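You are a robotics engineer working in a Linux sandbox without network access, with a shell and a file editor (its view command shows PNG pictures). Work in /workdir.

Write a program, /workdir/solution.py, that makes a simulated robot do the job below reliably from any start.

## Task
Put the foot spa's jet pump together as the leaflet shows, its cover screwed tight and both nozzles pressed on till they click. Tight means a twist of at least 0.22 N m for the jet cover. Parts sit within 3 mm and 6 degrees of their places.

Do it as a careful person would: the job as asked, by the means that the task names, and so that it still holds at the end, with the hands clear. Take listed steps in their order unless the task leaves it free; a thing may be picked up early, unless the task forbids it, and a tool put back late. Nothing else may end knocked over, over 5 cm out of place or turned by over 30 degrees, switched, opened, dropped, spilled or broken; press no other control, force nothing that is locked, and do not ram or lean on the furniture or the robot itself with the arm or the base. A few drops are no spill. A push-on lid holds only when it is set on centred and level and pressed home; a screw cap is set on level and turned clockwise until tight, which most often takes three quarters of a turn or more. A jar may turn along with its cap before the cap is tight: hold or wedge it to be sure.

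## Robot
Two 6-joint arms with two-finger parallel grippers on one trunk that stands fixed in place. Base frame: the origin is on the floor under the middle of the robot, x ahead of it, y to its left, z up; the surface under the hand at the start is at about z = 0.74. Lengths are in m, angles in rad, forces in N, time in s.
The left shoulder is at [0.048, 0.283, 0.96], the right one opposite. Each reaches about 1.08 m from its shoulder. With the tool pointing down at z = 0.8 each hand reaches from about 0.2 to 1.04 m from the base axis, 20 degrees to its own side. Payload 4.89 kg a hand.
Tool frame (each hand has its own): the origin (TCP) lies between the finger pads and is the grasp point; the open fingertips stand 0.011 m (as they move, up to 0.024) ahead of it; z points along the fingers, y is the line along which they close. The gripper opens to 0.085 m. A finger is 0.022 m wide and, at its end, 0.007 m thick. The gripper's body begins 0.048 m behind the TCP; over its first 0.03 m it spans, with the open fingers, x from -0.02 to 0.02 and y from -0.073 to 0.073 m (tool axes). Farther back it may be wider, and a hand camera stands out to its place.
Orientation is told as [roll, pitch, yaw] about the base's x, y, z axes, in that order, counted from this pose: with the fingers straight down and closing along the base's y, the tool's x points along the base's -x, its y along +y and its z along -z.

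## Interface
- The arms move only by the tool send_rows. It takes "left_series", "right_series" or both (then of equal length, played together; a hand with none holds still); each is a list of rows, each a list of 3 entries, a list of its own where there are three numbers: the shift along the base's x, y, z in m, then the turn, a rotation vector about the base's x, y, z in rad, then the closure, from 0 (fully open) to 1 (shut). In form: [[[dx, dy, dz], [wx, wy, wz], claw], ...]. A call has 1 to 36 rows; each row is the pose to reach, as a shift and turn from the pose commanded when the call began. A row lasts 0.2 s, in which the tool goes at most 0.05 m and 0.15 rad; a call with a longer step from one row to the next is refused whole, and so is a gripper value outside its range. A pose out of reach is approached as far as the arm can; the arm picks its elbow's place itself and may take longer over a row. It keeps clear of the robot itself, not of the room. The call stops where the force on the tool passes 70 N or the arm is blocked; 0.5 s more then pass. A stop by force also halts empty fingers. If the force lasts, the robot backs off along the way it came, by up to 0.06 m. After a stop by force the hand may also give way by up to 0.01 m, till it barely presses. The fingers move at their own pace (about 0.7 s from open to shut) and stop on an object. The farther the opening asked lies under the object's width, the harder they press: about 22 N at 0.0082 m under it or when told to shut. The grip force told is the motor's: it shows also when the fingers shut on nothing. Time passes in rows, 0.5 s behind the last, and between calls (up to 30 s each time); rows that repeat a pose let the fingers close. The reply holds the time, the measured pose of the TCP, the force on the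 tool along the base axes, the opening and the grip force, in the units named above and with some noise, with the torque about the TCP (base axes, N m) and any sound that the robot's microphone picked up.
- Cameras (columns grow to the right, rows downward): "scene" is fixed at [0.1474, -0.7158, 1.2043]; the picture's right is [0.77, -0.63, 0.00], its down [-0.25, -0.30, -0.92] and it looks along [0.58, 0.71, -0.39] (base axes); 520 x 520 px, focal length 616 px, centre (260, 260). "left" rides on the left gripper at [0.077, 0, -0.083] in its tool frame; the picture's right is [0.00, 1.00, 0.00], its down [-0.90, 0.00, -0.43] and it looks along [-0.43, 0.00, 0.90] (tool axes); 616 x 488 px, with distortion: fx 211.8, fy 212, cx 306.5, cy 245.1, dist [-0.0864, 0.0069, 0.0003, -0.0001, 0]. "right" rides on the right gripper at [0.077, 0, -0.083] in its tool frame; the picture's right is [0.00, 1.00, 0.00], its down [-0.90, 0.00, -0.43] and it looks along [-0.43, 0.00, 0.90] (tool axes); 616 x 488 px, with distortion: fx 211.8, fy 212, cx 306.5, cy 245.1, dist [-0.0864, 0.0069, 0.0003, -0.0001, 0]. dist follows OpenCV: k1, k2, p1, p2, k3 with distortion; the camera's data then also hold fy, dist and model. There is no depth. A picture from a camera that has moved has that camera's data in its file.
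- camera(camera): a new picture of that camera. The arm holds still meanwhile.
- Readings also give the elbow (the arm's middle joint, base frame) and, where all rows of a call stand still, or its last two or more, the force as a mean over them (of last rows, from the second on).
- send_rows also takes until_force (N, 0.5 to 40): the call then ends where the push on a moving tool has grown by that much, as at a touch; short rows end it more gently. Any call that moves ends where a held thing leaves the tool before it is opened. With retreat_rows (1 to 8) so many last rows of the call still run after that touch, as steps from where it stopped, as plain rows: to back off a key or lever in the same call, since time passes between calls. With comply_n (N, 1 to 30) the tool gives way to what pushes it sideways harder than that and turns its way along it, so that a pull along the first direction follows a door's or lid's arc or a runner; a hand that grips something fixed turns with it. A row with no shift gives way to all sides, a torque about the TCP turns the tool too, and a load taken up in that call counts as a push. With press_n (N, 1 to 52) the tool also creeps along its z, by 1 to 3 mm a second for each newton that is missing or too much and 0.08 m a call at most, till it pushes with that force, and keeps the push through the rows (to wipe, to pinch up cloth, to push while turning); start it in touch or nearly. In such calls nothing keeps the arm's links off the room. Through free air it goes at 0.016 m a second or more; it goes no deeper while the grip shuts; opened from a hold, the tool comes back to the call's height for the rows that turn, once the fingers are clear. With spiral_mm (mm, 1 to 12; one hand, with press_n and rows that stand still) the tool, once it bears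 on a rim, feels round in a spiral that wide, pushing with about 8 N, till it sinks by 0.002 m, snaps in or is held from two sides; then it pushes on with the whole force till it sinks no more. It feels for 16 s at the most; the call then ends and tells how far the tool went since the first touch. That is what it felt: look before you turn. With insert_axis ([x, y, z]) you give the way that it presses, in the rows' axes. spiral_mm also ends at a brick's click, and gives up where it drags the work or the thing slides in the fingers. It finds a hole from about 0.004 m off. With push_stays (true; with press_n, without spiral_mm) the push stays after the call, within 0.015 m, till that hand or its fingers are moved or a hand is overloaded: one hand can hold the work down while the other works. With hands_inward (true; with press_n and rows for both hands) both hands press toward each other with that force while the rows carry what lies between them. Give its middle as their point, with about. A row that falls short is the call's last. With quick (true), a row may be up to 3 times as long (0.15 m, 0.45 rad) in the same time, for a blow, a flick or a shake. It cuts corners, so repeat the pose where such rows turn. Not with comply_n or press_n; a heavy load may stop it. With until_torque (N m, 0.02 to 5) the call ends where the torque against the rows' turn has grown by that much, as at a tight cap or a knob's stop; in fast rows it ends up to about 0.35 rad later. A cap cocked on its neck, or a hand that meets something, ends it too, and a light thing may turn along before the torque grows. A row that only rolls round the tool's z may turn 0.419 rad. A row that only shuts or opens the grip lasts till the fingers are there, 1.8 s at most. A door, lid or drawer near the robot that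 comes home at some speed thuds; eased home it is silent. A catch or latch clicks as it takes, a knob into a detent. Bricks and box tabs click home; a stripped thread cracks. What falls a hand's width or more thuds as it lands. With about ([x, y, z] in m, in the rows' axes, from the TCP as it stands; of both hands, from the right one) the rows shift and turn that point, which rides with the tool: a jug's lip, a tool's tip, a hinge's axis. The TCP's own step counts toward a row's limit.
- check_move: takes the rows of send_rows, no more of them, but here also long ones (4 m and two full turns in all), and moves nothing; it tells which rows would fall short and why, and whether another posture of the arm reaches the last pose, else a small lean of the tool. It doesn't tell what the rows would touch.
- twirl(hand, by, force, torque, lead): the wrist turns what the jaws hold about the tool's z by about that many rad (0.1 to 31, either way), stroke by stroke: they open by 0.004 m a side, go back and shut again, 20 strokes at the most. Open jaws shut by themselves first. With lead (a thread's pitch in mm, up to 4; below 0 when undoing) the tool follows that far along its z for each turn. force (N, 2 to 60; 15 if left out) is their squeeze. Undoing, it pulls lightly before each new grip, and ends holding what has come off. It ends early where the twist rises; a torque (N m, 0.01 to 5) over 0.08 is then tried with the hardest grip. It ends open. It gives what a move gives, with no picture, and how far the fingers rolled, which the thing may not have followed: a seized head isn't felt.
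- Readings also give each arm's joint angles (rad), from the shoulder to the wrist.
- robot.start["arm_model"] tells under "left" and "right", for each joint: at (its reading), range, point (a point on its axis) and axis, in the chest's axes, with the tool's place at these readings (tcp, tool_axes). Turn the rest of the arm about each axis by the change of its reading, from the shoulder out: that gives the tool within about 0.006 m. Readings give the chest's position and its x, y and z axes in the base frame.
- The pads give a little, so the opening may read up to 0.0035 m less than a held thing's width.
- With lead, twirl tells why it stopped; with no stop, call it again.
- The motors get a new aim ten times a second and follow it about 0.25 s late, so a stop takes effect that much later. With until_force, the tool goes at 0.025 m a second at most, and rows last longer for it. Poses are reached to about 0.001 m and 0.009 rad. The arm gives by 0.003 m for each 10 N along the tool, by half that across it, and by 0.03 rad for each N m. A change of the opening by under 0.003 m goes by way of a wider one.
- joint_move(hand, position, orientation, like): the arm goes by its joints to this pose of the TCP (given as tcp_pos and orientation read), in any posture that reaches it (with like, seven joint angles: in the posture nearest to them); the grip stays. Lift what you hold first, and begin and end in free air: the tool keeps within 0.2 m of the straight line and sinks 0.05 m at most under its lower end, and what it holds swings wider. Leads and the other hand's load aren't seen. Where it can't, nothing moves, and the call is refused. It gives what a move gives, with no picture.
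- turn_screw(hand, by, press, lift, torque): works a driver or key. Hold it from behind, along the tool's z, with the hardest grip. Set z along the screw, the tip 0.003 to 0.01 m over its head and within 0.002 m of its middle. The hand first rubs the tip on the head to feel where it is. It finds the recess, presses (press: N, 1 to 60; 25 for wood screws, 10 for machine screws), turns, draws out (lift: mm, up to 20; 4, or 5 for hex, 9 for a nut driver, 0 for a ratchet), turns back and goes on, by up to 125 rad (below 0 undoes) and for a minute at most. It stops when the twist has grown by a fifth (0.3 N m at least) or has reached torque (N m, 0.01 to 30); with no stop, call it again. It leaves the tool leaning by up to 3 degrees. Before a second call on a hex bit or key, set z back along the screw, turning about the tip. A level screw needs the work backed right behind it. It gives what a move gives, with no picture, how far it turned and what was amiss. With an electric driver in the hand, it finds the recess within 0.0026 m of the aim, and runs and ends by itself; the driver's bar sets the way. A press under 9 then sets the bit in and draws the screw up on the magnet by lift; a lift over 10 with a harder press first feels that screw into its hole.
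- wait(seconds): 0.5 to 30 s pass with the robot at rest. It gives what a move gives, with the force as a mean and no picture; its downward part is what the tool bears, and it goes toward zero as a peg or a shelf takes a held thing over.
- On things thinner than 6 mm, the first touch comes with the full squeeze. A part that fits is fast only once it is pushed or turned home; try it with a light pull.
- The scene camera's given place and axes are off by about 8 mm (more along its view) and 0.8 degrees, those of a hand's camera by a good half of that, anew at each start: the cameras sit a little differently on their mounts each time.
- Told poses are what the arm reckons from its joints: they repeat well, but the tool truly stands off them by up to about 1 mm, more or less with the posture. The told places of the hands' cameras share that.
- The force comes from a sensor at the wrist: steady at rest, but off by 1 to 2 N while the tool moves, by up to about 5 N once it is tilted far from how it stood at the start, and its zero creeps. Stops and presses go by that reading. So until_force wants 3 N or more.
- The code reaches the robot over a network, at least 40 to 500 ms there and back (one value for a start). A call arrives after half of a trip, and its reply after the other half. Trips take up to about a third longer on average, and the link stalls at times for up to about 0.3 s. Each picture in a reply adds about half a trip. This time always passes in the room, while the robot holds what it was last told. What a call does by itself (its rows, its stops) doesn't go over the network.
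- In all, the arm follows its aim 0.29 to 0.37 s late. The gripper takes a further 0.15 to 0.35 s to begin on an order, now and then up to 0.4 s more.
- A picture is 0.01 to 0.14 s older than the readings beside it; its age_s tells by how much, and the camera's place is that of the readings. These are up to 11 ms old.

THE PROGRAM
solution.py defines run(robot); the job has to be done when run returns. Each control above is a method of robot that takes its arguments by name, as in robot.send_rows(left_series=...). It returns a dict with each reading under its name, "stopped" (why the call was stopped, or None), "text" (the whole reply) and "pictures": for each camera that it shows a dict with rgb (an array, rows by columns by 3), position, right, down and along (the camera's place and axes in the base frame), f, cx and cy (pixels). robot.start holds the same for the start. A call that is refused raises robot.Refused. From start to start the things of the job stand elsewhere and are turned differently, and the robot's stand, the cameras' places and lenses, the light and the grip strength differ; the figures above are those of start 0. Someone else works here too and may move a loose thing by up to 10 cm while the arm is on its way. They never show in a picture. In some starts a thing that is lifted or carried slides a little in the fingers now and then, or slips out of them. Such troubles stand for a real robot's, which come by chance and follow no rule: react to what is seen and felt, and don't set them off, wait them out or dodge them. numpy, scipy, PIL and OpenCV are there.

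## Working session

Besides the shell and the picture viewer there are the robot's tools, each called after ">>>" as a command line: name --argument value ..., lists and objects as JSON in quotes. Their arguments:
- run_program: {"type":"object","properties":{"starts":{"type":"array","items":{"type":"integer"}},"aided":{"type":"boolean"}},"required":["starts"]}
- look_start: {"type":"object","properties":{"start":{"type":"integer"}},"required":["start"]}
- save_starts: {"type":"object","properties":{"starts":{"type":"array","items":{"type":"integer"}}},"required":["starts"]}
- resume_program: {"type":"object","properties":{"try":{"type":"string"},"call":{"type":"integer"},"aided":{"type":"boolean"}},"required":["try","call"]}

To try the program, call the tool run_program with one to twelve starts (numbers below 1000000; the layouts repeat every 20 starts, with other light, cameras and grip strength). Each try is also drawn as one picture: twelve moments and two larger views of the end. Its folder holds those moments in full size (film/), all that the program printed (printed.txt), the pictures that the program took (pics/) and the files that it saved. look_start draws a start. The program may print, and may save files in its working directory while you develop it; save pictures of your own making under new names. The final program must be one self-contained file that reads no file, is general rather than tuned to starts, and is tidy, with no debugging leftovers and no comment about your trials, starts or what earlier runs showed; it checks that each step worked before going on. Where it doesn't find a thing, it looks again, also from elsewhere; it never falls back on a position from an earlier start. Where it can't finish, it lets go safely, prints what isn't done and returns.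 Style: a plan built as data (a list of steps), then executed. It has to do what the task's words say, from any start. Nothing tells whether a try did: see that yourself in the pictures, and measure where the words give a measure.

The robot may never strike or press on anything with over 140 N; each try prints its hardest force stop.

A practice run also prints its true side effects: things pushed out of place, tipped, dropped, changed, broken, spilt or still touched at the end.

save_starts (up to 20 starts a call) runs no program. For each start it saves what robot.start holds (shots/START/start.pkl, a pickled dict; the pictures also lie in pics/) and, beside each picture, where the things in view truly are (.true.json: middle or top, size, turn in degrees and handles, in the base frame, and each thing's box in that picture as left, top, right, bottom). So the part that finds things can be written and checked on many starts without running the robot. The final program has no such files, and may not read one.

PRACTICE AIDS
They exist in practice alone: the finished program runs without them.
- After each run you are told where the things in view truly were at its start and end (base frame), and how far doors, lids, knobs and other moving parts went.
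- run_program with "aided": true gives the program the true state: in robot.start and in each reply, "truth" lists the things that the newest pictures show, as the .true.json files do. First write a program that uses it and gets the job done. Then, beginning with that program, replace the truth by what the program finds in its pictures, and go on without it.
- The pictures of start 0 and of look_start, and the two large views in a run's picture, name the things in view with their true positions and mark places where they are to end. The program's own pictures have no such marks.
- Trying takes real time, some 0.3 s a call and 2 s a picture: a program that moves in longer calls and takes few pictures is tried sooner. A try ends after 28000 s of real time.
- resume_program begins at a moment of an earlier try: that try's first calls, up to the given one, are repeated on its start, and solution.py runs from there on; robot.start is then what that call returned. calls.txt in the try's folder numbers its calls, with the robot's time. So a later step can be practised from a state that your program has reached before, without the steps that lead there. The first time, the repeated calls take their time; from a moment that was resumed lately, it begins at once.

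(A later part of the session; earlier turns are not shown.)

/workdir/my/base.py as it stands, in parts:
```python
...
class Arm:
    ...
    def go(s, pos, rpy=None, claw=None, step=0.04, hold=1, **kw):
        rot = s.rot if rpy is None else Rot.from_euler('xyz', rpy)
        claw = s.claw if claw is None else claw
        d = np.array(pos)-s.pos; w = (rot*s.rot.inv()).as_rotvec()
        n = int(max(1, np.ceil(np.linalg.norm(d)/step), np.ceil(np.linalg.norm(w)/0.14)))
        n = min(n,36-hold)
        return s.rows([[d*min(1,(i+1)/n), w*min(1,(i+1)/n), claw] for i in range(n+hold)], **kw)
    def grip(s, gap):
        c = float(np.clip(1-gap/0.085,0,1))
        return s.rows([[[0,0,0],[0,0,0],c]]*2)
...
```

```bash
cd /workdir; ls runs/002_start0 runs/002_start0/pics; head -c 2500 runs/002_start0/printed.txt; cat runs/002_start0/calls.txt | cut -c1-200
```

```text
runs/002_start0:
calls.txt
film
film.png
pics
printed.txt
solution.py

runs/002_start0/pics:
000_left.json
000_left.png
000_right.json
000_right.png
000_scene.json
000_scene.png
004_left.json
004_left.png
006_left.json
006_left.png
008_left.json
008_left.png
011_left.json
011_left.png
013_left.json
013_left.png
016_left.json
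016_left.png
018_left.json
018_left.png
022_left.json
022_left.png
024_left.json
024_left.png
027_left.json
027_left.png
t: 2.2
left_tcp_pos: [0.5661, 0.2393, 1.1329]
left_orientation: [0.0, 0.0, 0.0]
left_wrist_force: [0.2, -0.1, 0.0]
left_moment: [0.01, 0.02, 0.02]
left_finger_gap: 0.0853
left_finger_force: 0.0
left_joint angles: [0.091, 0.066, 0.0, 1.527, 1.593, 1.571, 0.089]
left_elbow: [0.088, 0.41, 1.384]
right_tcp_pos: [0.5002, -0.4998, 1.0499]
right_orientation: [0.0, 0.0, 0.0]
right_wrist_force: [0.2, 0.6, -0.2]
right_moment: [-0.07, 0.04, 0.0]
right_finger_gap: 0.0853
right_finger_force: 0.0
right_joint angles: [-0.483, -0.129, 0.0, 1.93, 1.801, 1.571, -0.483]
right_elbow: [0.0148, -0.3879, 1.3809]
right joints allow a turn about the tool's z of: [3.491, -2.443]
chest position: [-0.0002, 0.0, 0.9599]
chest axes: [[1.0, -0.0001, 0.0], [0.0001, 1.0, 0.0], [0.0, 0.0, 1.0]]
['stopped', 'text', 't', 'left_tcp_pos', 'left_orientation', 'left_wrist_force', 'left_moment', 'left_finger_gap', 'left_finger_force', 'left_joint angles', 'left_elbow', 'right_tcp_pos', 'right_orientation', 'right_wrist_force', 'right_moment', 'right_finger_gap', 'right_finger_force', 'right_joint angles', 'right_elbow', "right joints allow a turn about the tool's z of", 'chest position', 'chest axes', 'truth', 'pictures'] []
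None [ 0.9191 -0.02    1.0398]
None [1.0209 0.1004 1.04  ]
None [ 1.0190e+00 -8.0000e-04  1.0399e+00]
None [ 1.0182 -0.0034  1.0392]
None [ 1.0154 -0.0114  1.0333]
None [ 0.9899 -0.0202  0.94  ]
None [0.9896 0.1008 0.9397]
taken [{'name': 'ceramic shaft', 'centre': [0.705, 0.116, 0.765], 'size': [0.008, 0.008, 0.038], 'yaw': -80.0, 'tilt': 0, 'foot_top_z': [0.746, 0.784]}, {'name': 'thrust bush', 'centre': [0.683, 0.189, 0.744], 'size': [0.02, 0.02, 0.009], 'yaw': 89.0, 'tilt': 0, 'foot_top_z': [0.74, 0.749]}, {'name': 'impeller', 'centre': [0.812, 0.211, 0.751], 'size': [0.052, 0.052, 0.022], 'yaw': 168.0, 'tilt': 0, 'foot_top_z': [0.74, 0.762]}, {'name': 'hair screen', 'centre': [0.897, 0.035, 0.748], 'size': [0.079, 0.079, 0.017], 'yaw': -107.0, 'tilt': 0, 'foot_top_z': [0.74, 0.757]}, {'name': 'jet cover', 'centre': [0.674, -0.395, 0.754], 'size': [0.098, 0.098, 0.028], 'yaw': -150.0, 'tilt': 0, 'foot_top_z': [0.74, 0.768]}, {'name': 'jet nozzle', 'centre': [0.813, -0.164, 0.749], 'size': [0.018, 0.018, 0.018], 'yaw': -127.0, 'tilt': 0, 'foot_top_z': [0.74, 0.758]}, {'name': 'jet nozzle', 'centre': [0.756, -0.108, 0.749], 'size': [0.018, 0.018, 0.018], 'yaw': -92.0, 'tilt': 0, 'foot_top_z': [0.74, 0.758]}, {'name': 'leaflet', 'centre': [1.076, 0.006, 0.873], 'size': [0.421 2.2 s send_rows
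2 5.7 s send_rows
3 6.0 s camera
4 8.1 s send_rows
5 8.5 s camera
6 10.6 s send_rows
7 10.9 s camera
8 12.2 s send_rows
9 12.5 s camera
10 13.8 s send_rows
11 14.2 s camera
12 16.0 s send_rows
13 16.4 s camera
14 18.4 s send_rows
15 18.8 s camera
16 21.4 s send_rows
17 23.1 s send_rows
18 23.4 s camera
19 24.9 s send_rows
20 25.2 s camera
21 26.9 s send_rows
22 27.3 s camera
```

```bash
cd /workdir; cat > my/geo.py <<'E'
import numpy as np, cv2, json
def load(p):
    c=json.load(open(p+'.json')); c['rgb']=cv2.imread(p+'.png')[:,:,::-1].copy()
    for k in ('position','right','down','along'): c[k]=np.array(c[k],float)
    return c
def proj(c,P):
    P=np.asarray(P,float)-c['position']
    z=P@c['along']; x=P@c['right']/z; y=P@c['down']/z
    if 'dist' in c:
        k1,k2,p1,p2,k3=c['dist']; r2=x*x+y*y; g=1+k1*r2+k2*r2*r2+k3*r2**3
        x,y=x*g+2*p1*x*y+p2*(r2+2*x*x), y*g+p1*(r2+2*y*y)+2*p2*x*y
    return np.stack([c['cx']+c['f']*x,c['cy']+c.get('fy',c['f'])*y],-1)
def plane(c,o,ex,ey,w,h,res):
    u,v=np.meshgrid(np.arange(w)-w/2,np.arange(h)-h/2)
    P=np.array(o)+u[...,None]*res*np.array(ex)+v[...,None]*res*np.array(ey)
    m=proj(c,P).astype(np.float32)
    return cv2.remap(c['rgb'],m[...,0],m[...,1],cv2.INTER_CUBIC)
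def save(n,im): cv2.imwrite('/workdir/my/'+n+'.png',im[:,:,::-1] if im.ndim==3 else im)
E
cd my; python3 - <<'E'
from geo import *
ims=[load(f'../runs/002_start0/pics/{n:03d}_left')['rgb'][::-1,::-1] for n in (4,6,8,16,18,13)]
save('a',np.vstack([np.hstack(ims[:3]),np.hstack(ims[3:])]))
E
```

```text
(no output)
```

View /workdir/my/a.png

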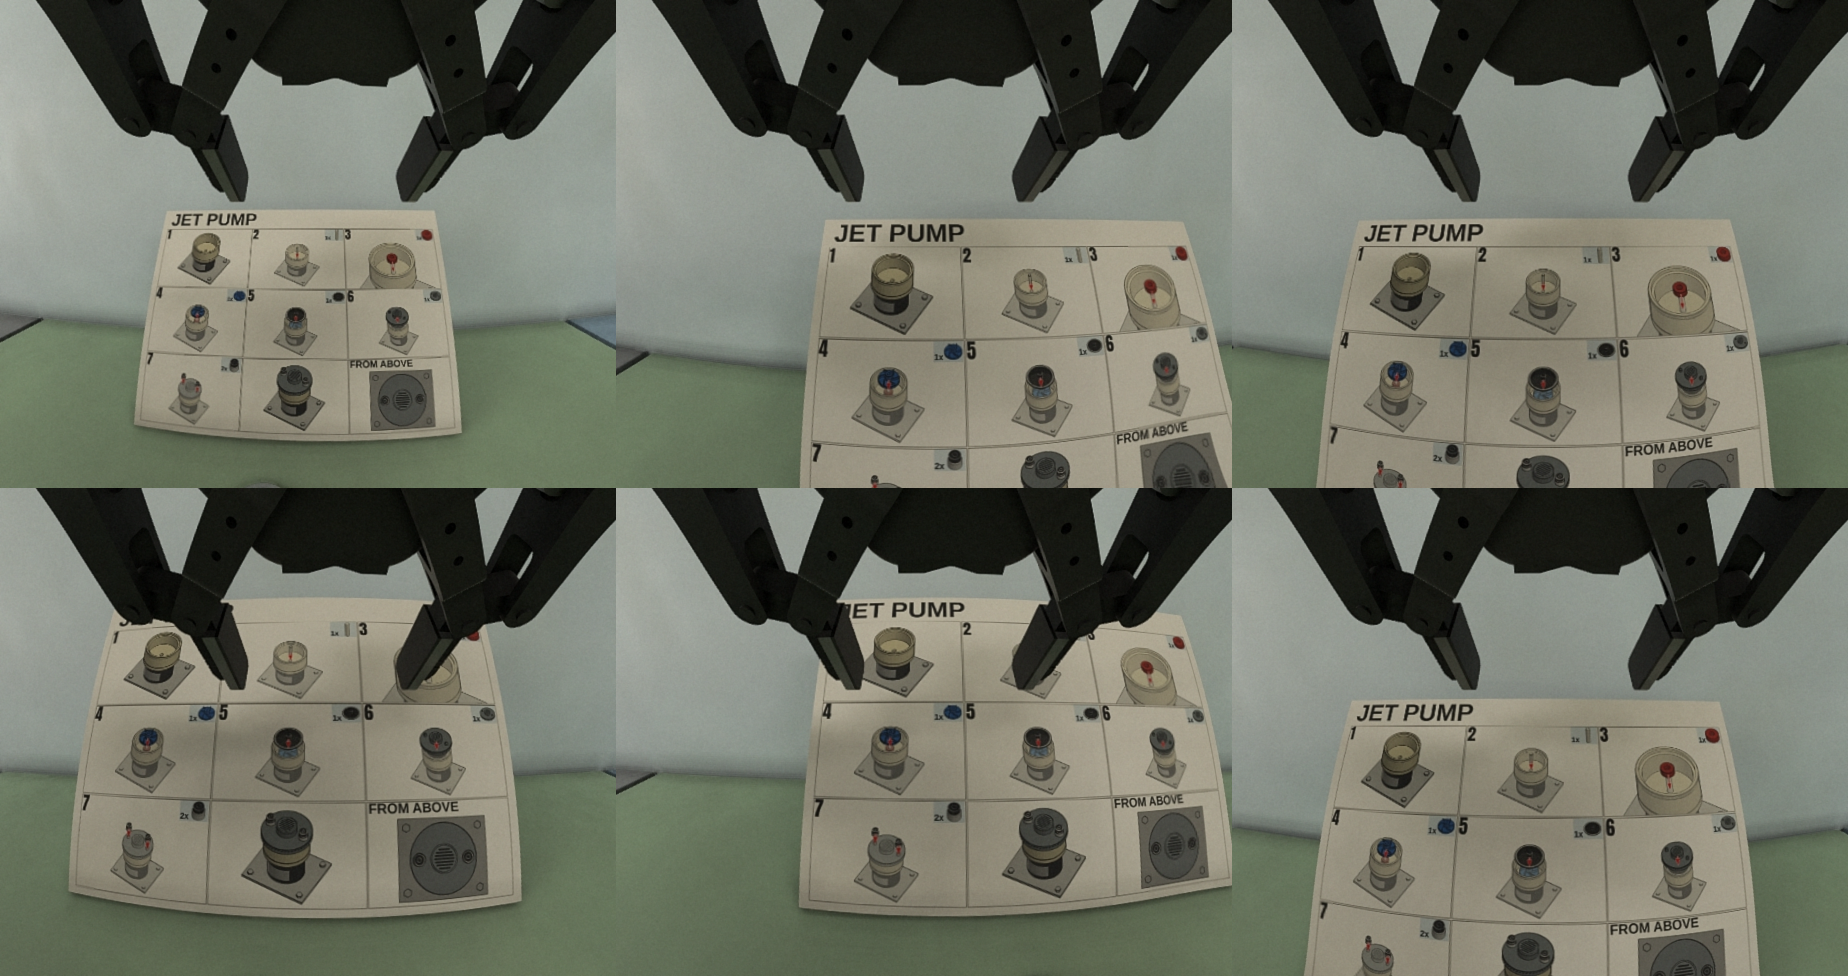

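```bash
cd /workdir/my; python3 - <<'E'
from geo import *
a=load('../runs/002_start0/pics/008_left')['rgb'][::-1,::-1][240:450,100:520]
b=load('../runs/002_start0/pics/016_left')['rgb'][::-1,::-1][305:430,80:500]
im=np.vstack([a,b]); im=cv2.resize(im,None,fx=3.6,fy=3.6,interpolation=cv2.INTER_CUBIC)
save('a',np.clip(im*1.5,0,255).astype(np.uint8))
ims=[cv2.resize(load(f'../runs/002_start0/pics/{n:03d}_left')['rgb'][40:340,186:426],None,fx=2.5,fy=2.5,interpolation=cv2.INTER_CUBIC) for n in (22,24,27)]
save('b',np.hstack(ims))
E
```

```text
(no output)
```

View /workdir/my/a.png

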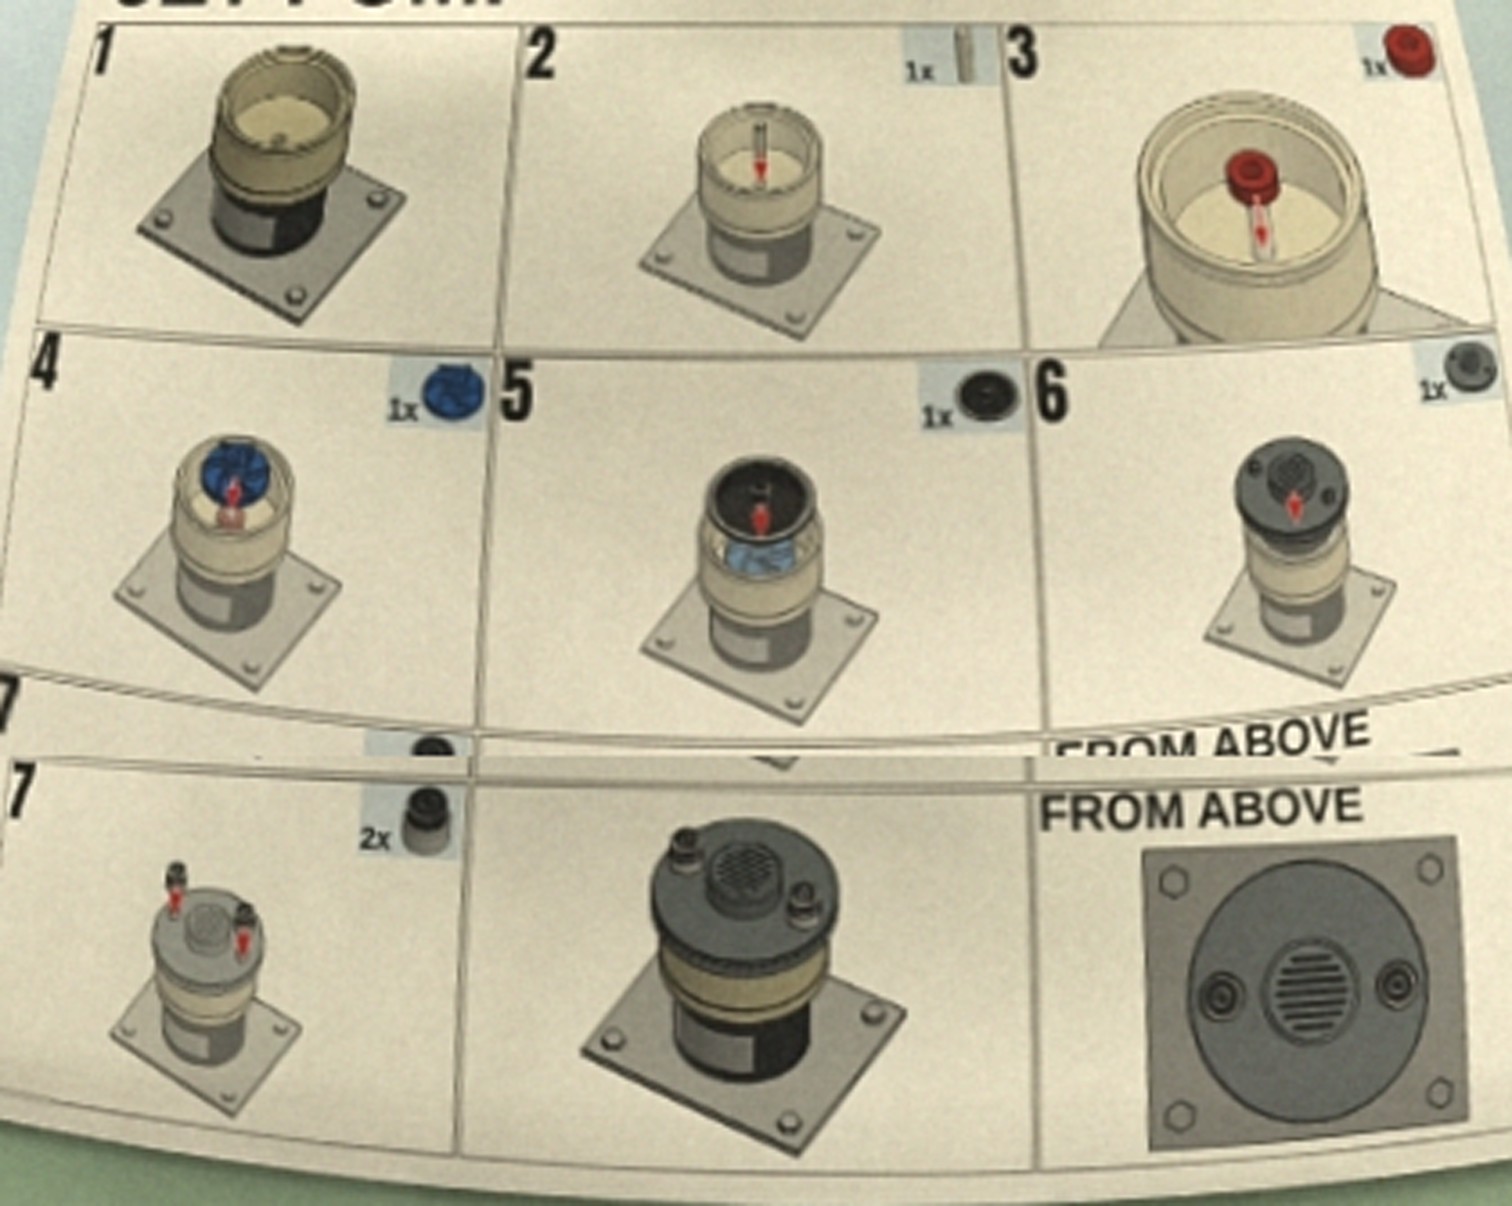

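View /workdir/my/b.png

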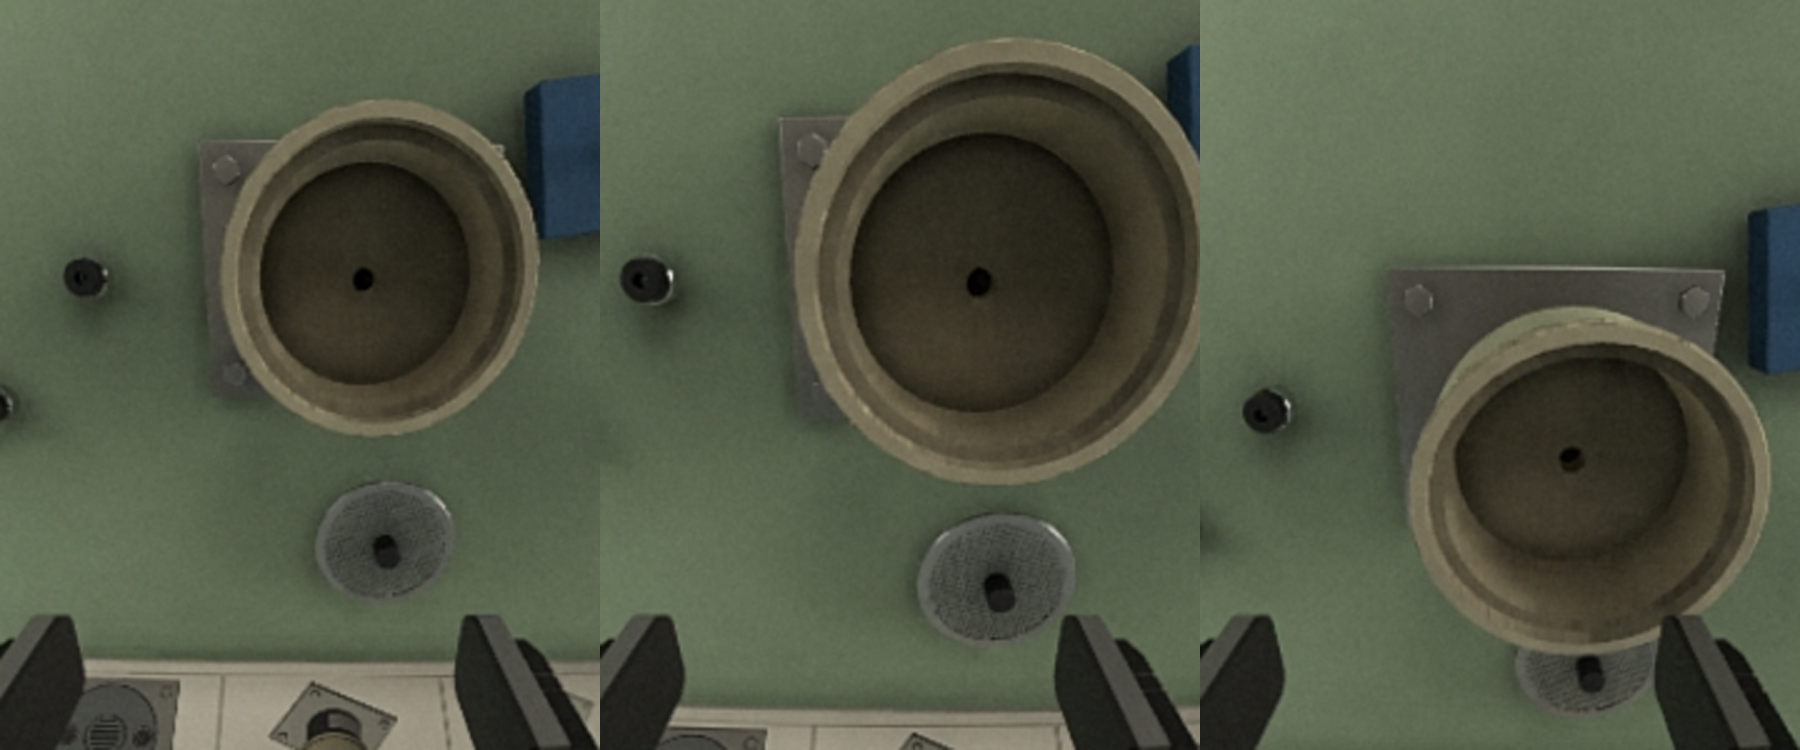

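```bash
cd /workdir; cat my/base.py > solution.py; cat >> solution.py <<'E'
def run(robot):
    L=Arm(robot,'left'); R=Arm(robot,'right')
    T={t['name']:t for t in robot.start['truth']}
    log=[]
    def shot(A,tag,p,rpy):
        A.go(p,rpy,hold=2); r=robot.camera(camera=A.side)
        c=r['pictures'][A.side]; c['tag']=tag; c['tcp']=A.pos; c['rpy']=A.r[A.side+'_orientation']; c['side']=A.side; c['gap']=A.gap
        print(tag,A.pos,c['rpy'],A.r['stopped'],list(r))
        log.append(c)
    def above(A,tag,xy,z,yaw,off=0.077):
        shot(A,tag,[xy[0]+off*np.cos(yaw),xy[1]+off*np.sin(yaw),z],[0,0,yaw])
    P=(0.759,0.0)
    R.go([0.5,-0.45,1.05])
    for A in (L,R):
        A.go([0.8,0,1.0],[0,0,0])
        for z,yaw,off in [(0.95,0,.077),(0.88,0,.077),(0.88,0.8,.06),(0.88,1.57,.06),(0.92,1.57,.0),(0.88,-.8,.06),(0.88,-1.57,.06),(0.92,-1.57,.0),(0.92,0,0),(0.88,0,0),(0.88,0,-0.06)]:
            above(A,'pump',P,z,yaw,off)
        A.go([0.7,0,0.95],[0,0,0])
        for n in (['ceramic shaft','thrust bush','impeller','hair screen'] if A is L else ['jet nozzle','jet cover']):
            c=T[n]['centre']; top=T[n]['foot_top_z'][1]
            yaw={'ceramic shaft':0.8,'thrust bush':0.8,'impeller':0,'hair screen':-1.57,'jet nozzle':-0.6,'jet cover':0}[n]
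            A.go([c[0],c[1],0.92],[0,0,yaw])
            above(A,n,c,0.88,yaw,0.0)
            if n=='jet nozzle':
                c=[0.813,-0.164]; yaw=0
                A.go([c[0],c[1],0.92],[0,0,yaw])
            if n=='ceramic shaft': A.grip(0.04)
            above(A,n,c,top+0.03,yaw,0.0)
            above(A,n,c,top+0.03,yaw,0.06)
            above(A,n,c,top+0.03,yaw,-0.04)
            A.go([A.pos[0],A.pos[1],0.92]); A.grip(0.085)
        if A is L:
            L.go([0.5,0.45,1.05],[0,0,0])
    # side views
    R.go([0.60,-0.395,0.9],[0,-0.6,0]); shot(R,'cover side',[0.66,-0.395,0.80],[0,-0.6,0]);shot(R,'cover side',[0.68,-0.395,0.81],[0,-0.9,0])
    R.go([0.60,-0.395,0.95],[0,-0.6,0]);R.go([0.66,-0.0,0.95],[0,-0.9,0]); shot(R,'pump side',[0.70,0,0.875],[0,-1.0,0])
    R.go([0.60,-0.2,0.95],[0,0,0])
    for g in (0.085,0.04,0.02,0.0):
        R.grip(g); shot(R,'fingers',[0.5,-0.2,0.85],[0,0,0]); print(R.r['text'][-400:]); robot.camera(camera='scene')
    pickle.dump(log,open('log.pkl','wb'))
E
```

```text
(no output)
```

>>> run_program --starts '[0]' --aided true

```text
start 0: the program ran to its end; ended at 207 s after 144 calls; force stops 0; side effects: none; picture: runs/003_start0/film.png
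truly, at the start (base frame, m): ceramic shaft middle [0.705, 0.116, 0.765], turned -80.0 degrees; thrust bush middle [0.683, 0.189, 0.744], turned 89.0 degrees; impeller middle [0.812, 0.211, 0.751], turned 168.0 degrees; hair screen middle [0.897, 0.035, 0.748], turned -107.0 degrees; jet cover middle [0.674, -0.395, 0.754], turned -150.0 degrees; jet nozzle middle [0.813, -0.164, 0.749], turned -127.0 degrees; jet nozzle middle [0.756, -0.108, 0.749], turned -92.0 degrees; drying block middle [0.705, 0.116, 0.749], turned -80.0 degrees
truly, at the end (base frame, m): ceramic shaft middle [0.705, 0.116, 0.765], turned -80.0 degrees; thrust bush middle [0.683, 0.189, 0.744], turned 89.0 degrees; impeller middle [0.737, 0.234, 0.751], turned 164.0 degrees; hair screen middle [0.897, 0.035, 0.748], turned -107.0 degrees; jet cover middle [0.674, -0.395, 0.754], turned -150.0 degrees; jet nozzle middle [0.813, -0.164, 0.749], turned -127.0 degrees; jet nozzle middle [0.756, -0.108, 0.749], turned -92.0 degrees; drying block middle [0.705, 0.116, 0.749], turned -80.0 degrees
over [ 0.6343 -0.3951  0.7982] [-0.002, -0.004, 0.0] None ['stopped', 'text', 'taken', 'truth', 'pictures']
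cover side [ 0.6593 -0.3953  0.7999] [0.0, -0.599, 0.002] None ['stopped', 'text', 'taken', 'truth', 'pictures']
cover side [ 0.6809 -0.3952  0.8102] [0.002, -0.897, -0.004] None ['stopped', 'text', 'taken', 'truth', 'pictures']
pump side [ 6.998e-01 -4.000e-04  8.754e-01] [-0.002, -1.0, 0.004] None ['stopped', 'text', 'taken', 'truth', 'pictures']
fingers [ 0.4999 -0.2     0.8498] [0.0, 0.002, -0.007] None ['stopped', 'text', 'taken', 'truth', 'pictures']
, 0.2]
right_mean force: [-0.2, 0.99, -0.25]
right_moment: [-0.14, 0.04, 0.01]
right_finger_gap: 0.0853
right_finger_force: 0.0
right_joint angles: [0.187, 0.239, 0.0, 2.131, 2.368, 1.569, 0.194]
right_elbow: [0.157, -0.3941, 1.373]
right joints allow a turn about the tool's z of: [2.793, -3.142]
chest position: [-0.0002, 0.0, 0.9599]
chest axes: [[1.0, 0.0, 0.0], [0.0, 1.0, 0.0], [0.0, 0.0, 1.0]]
fingers [ 0.5    -0.2     0.8498] [0.0, 0.002, 0.004] None ['stopped', 'text', 'taken', 'truth', 'pictures']
.6, -0.1]
right_mean force: [0.47, 0.48, -0.13]
right_moment: [-0.08, 0.05, 0.0]
right_finger_gap: 0.04
right_finger_force: 0.1
right_joint angles: [0.187, 0.239, 0.0, 2.131, 2.368, 1.569, 0.185]
right_elbow: [0.157, -0.3941, 1.373]
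right joints allow a turn about the tool's z of: [2.793, -3.142]
chest position: [-0.0002, 0.0, 0.9599]
chest axes: [[1.0, 0.0, 0.0], [0.0, 1.0, 0.0], [0.0, 0.0, 1.0]]
fingers [ 0.5    -0.2     0.8498] [0.0, 0.002, 0.002] None ['stopped', 'text', 'taken', 'truth', 'pictures']
, 0.7, 0.0]
right_mean force: [0.36, 0.49, 0.03]
right_moment: [-0.1, 0.06, 0.0]
right_finger_gap: 0.02
right_finger_force: 0.0
right_joint angles: [0.187, 0.239, 0.0, 2.131, 2.368, 1.569, 0.185]
right_elbow: [0.157, -0.3941, 1.373]
right joints allow a turn about the tool's z of: [2.793, -3.142]
chest position: [-0.0002, 0.0, 0.9599]
chest axes: [[1.0, 0.0, 0.0], [0.0, 1.0, 0.0], [0.0, 0.0, 1.0]]
fingers [ 0.5001 -0.2002  0.8509] [0.0, 0.002, 0.003] None ['stopped', 'text', 'taken', 'truth', 'pictures']
.0, -0.3]
right_mean force: [-0.24, 0.86, -0.48]
right_moment: [-0.14, 0.0, 0.01]
right_finger_gap: 0.0
right_finger_force: 17.9
right_joint angles: [0.187, 0.236, 0.0, 2.131, 2.365, 1.569, 0.185]
right_elbow: [0.157, -0.395, 1.373]
right joints allow a turn about the tool's z of: [2.793, -3.142]
chest position: [-0.0002, 0.0, 0.9599]
chest axes: [[1.0, 0.0, 0.0], [0.0, 1.0, 0.0], [0.0, 0.0, 1.0]]
```

```bash
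cd /workdir/my; ls ../runs/003_start0; python3 - <<'E'
from geo import *
import pickle
log=pickle.load(open('../runs/003_start0/log.pkl','rb'))
T={'ceramic shaft':[0.705, 0.116, 0.765],'thrust bush':[0.683, 0.189, 0.744],'impeller':[0.737, 0.234, 0.751],'hair screen':[0.897, 0.035, 0.748],'jet cover':[0.674, -0.395, 0.754],'jet nozzle':[0.813, -0.164, 0.749]}
S={'ceramic shaft':.09,'thrust bush':.04,'impeller':.07,'hair screen':.1,'jet cover':.12,'jet nozzle':.04}
def view(c,P,size,n=300):
    d=np.array(P)-c['position']; d/=np.linalg.norm(d)
    ex=-(c['right']-d*(d@c['right'])); ex/=np.linalg.norm(ex); ey=np.cross(d,ex)
    return plane(c,P,ex,ey,n,n,size/n)
cols=[np.vstack([view(c,T[n],S[n]) for c in log if c['tag']==n]) for n in T]
save('a',(255*(np.hstack(cols)/255)**0.7).astype(np.uint8))
ims=[c['rgb'][::-1,::-1] for c in log if c['tag'] in('cover side','pump side','fingers')]
save('b',(255*(np.vstack([np.hstack(ims[:3]),np.hstack(ims[4:])])/255)**0.7).astype(np.uint8))
E
```

```text
calls.txt
film
film.png
log.pkl
pics
printed.txt
solution.py
```

View /workdir/my/a.png

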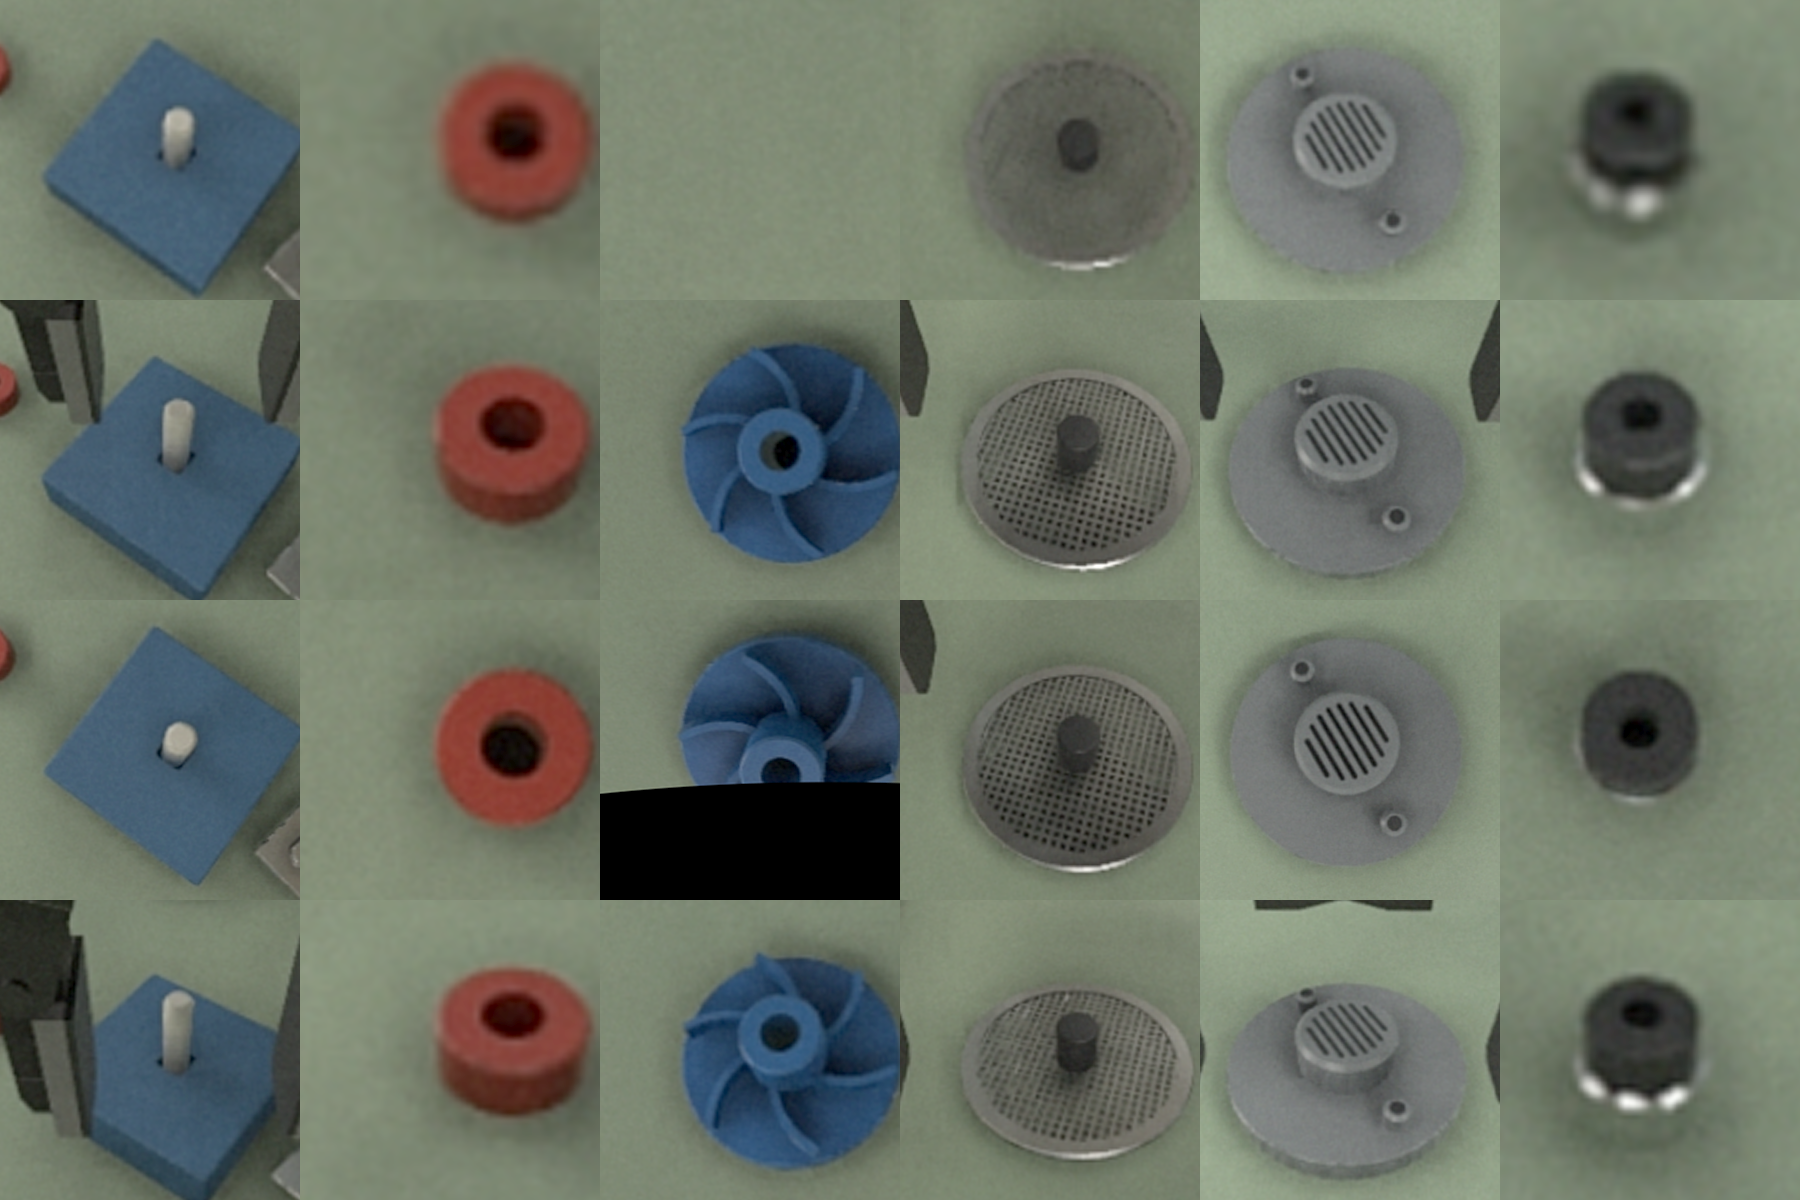

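View /workdir/my/b.png

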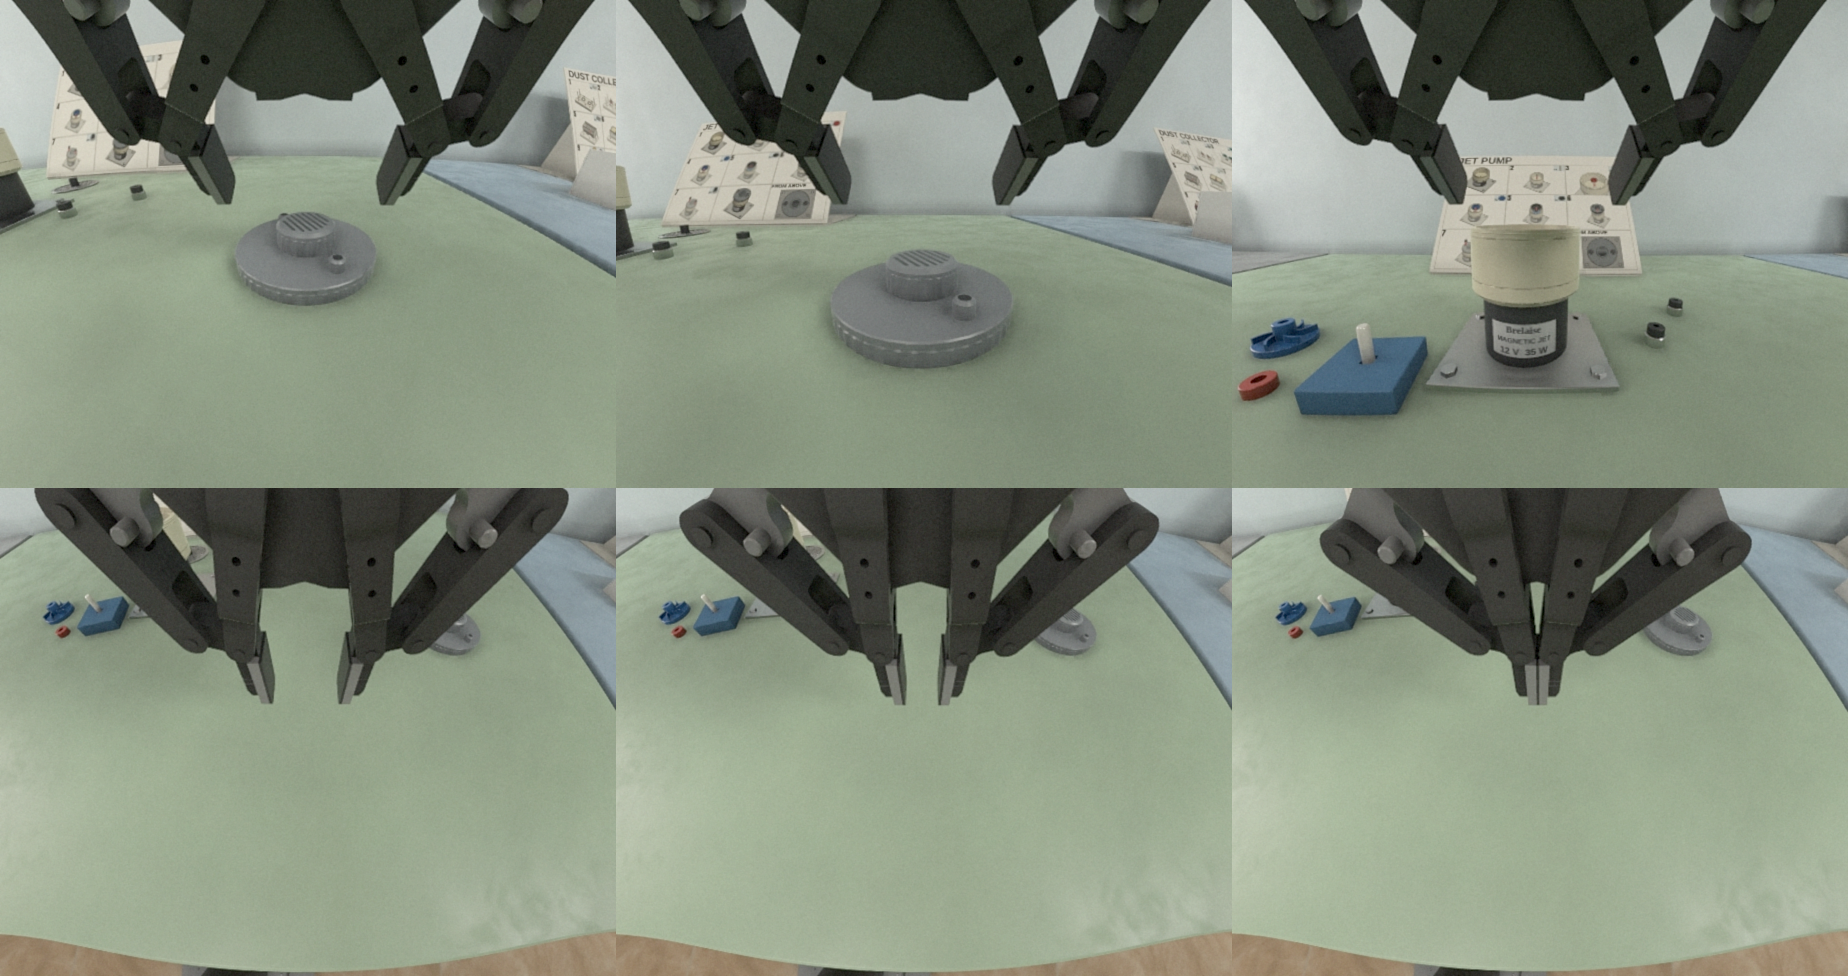

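```bash
cd /workdir/my; cat > ba.py <<'E'
from geo import *
import pickle
from scipy.optimize import least_squares
from scipy.spatial.transform import Rotation as Rot
from scipy.ndimage import gaussian_filter1d
log=[c for c in pickle.load(open('../runs/003_start0/log.pkl','rb')) if c['tag']=='pump']
def fix(c,d):
    M=np.stack([c['right'],c['down'],c['along']],1); M2=M@Rot.from_rotvec(d[3:6]).as_matrix()
    e=dict(c); e['position']=c['position']+M@d[:3]; e['right'],e['down'],e['along']=M2.T
    if len(d)>6:
        e['f']=c['f']*(1+d[6]); e['fy']=c['fy']*(1+d[7]); e['cx']=c['cx']+d[8]*100; e['cy']=c['cy']+d[9]*100; e['dist']=c['dist']+np.array([d[10],d[11],0,0,0])
    return e
def back(c,uv,z):
    K=np.array([[c['f'],0,c['cx']],[0,c['fy'],c['cy']],[0,0,1]])
    n=cv2.undistortPoints(np.asarray(uv,float).reshape(-1,1,2),K,np.array(c['dist']),None,None,None,(3,30,1e-9)).reshape(-1,2) if not hasattr(cv2,'undistortPointsIter') else cv2.undistortPointsIter(np.asarray(uv,float).reshape(-1,1,2),K,np.array(c['dist']),None,None,(3,30,1e-9)).reshape(-1,2)
    d=c['along']+n[:,:1]*c['right']+n[:,1:]*c['down']
    return c['position']+d*((z-c['position'][2])/d[:,2])[:,None]
def edges(c,xy,z,r,w,sign,n=120):
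    th=np.arange(n)*2*np.pi/n; rr=r+np.linspace(-w,w,41)
    P=np.stack([xy[0]+rr[None]*np.cos(th)[:,None],xy[1]+rr[None]*np.sin(th)[:,None],np.full((n,41),z)],-1)
    m=proj(c,P).astype(np.float32)
    im=cv2.GaussianBlur(c['rgb'].astype(np.float32),(0,0),0.7)
    S=cv2.remap(im,m[...,0],m[...,1],cv2.INTER_CUBIC,borderValue=(np.nan,)*3)
    G=gaussian_filter1d(S,1.5,axis=1,order=1)
    g=np.linalg.norm(G,axis=2) if sign==0 else sign*G.sum(2)
    ok=np.isfinite(g).all(1); g=np.nan_to_num(g)
    k=g[:,2:-2].argmax(1)+2; i=np.arange(n)
    a,b,cc=g[i,k-1],g[i,k],g[i,k+1]; ok&=(b>a)&(b>cc)&(b>0.3*np.median(b[ok]))
    kk=k+0.5*(a-cc)/np.minimum(a-2*b+cc,-1e-9)
    ro=r-w+kk*2*w/40
    return proj(c,np.stack([xy[0]+ro*np.cos(th),xy[1]+ro*np.sin(th),np.full(n,z)],-1))[ok]
if __name__=='__main__':
    print(cv2.__version__)
    ims=[plane(c,[0.759,0,0.85],[0,-1,0],[-1,0,0],300,300,0.0004) for c in log]+[np.zeros((300,300,3),np.uint8)]*2
    save('a',np.vstack([np.hstack(ims[i:i+6]) for i in range(0,24,6)]))
E
python3 ba.py
```

```text
4.12.0
```

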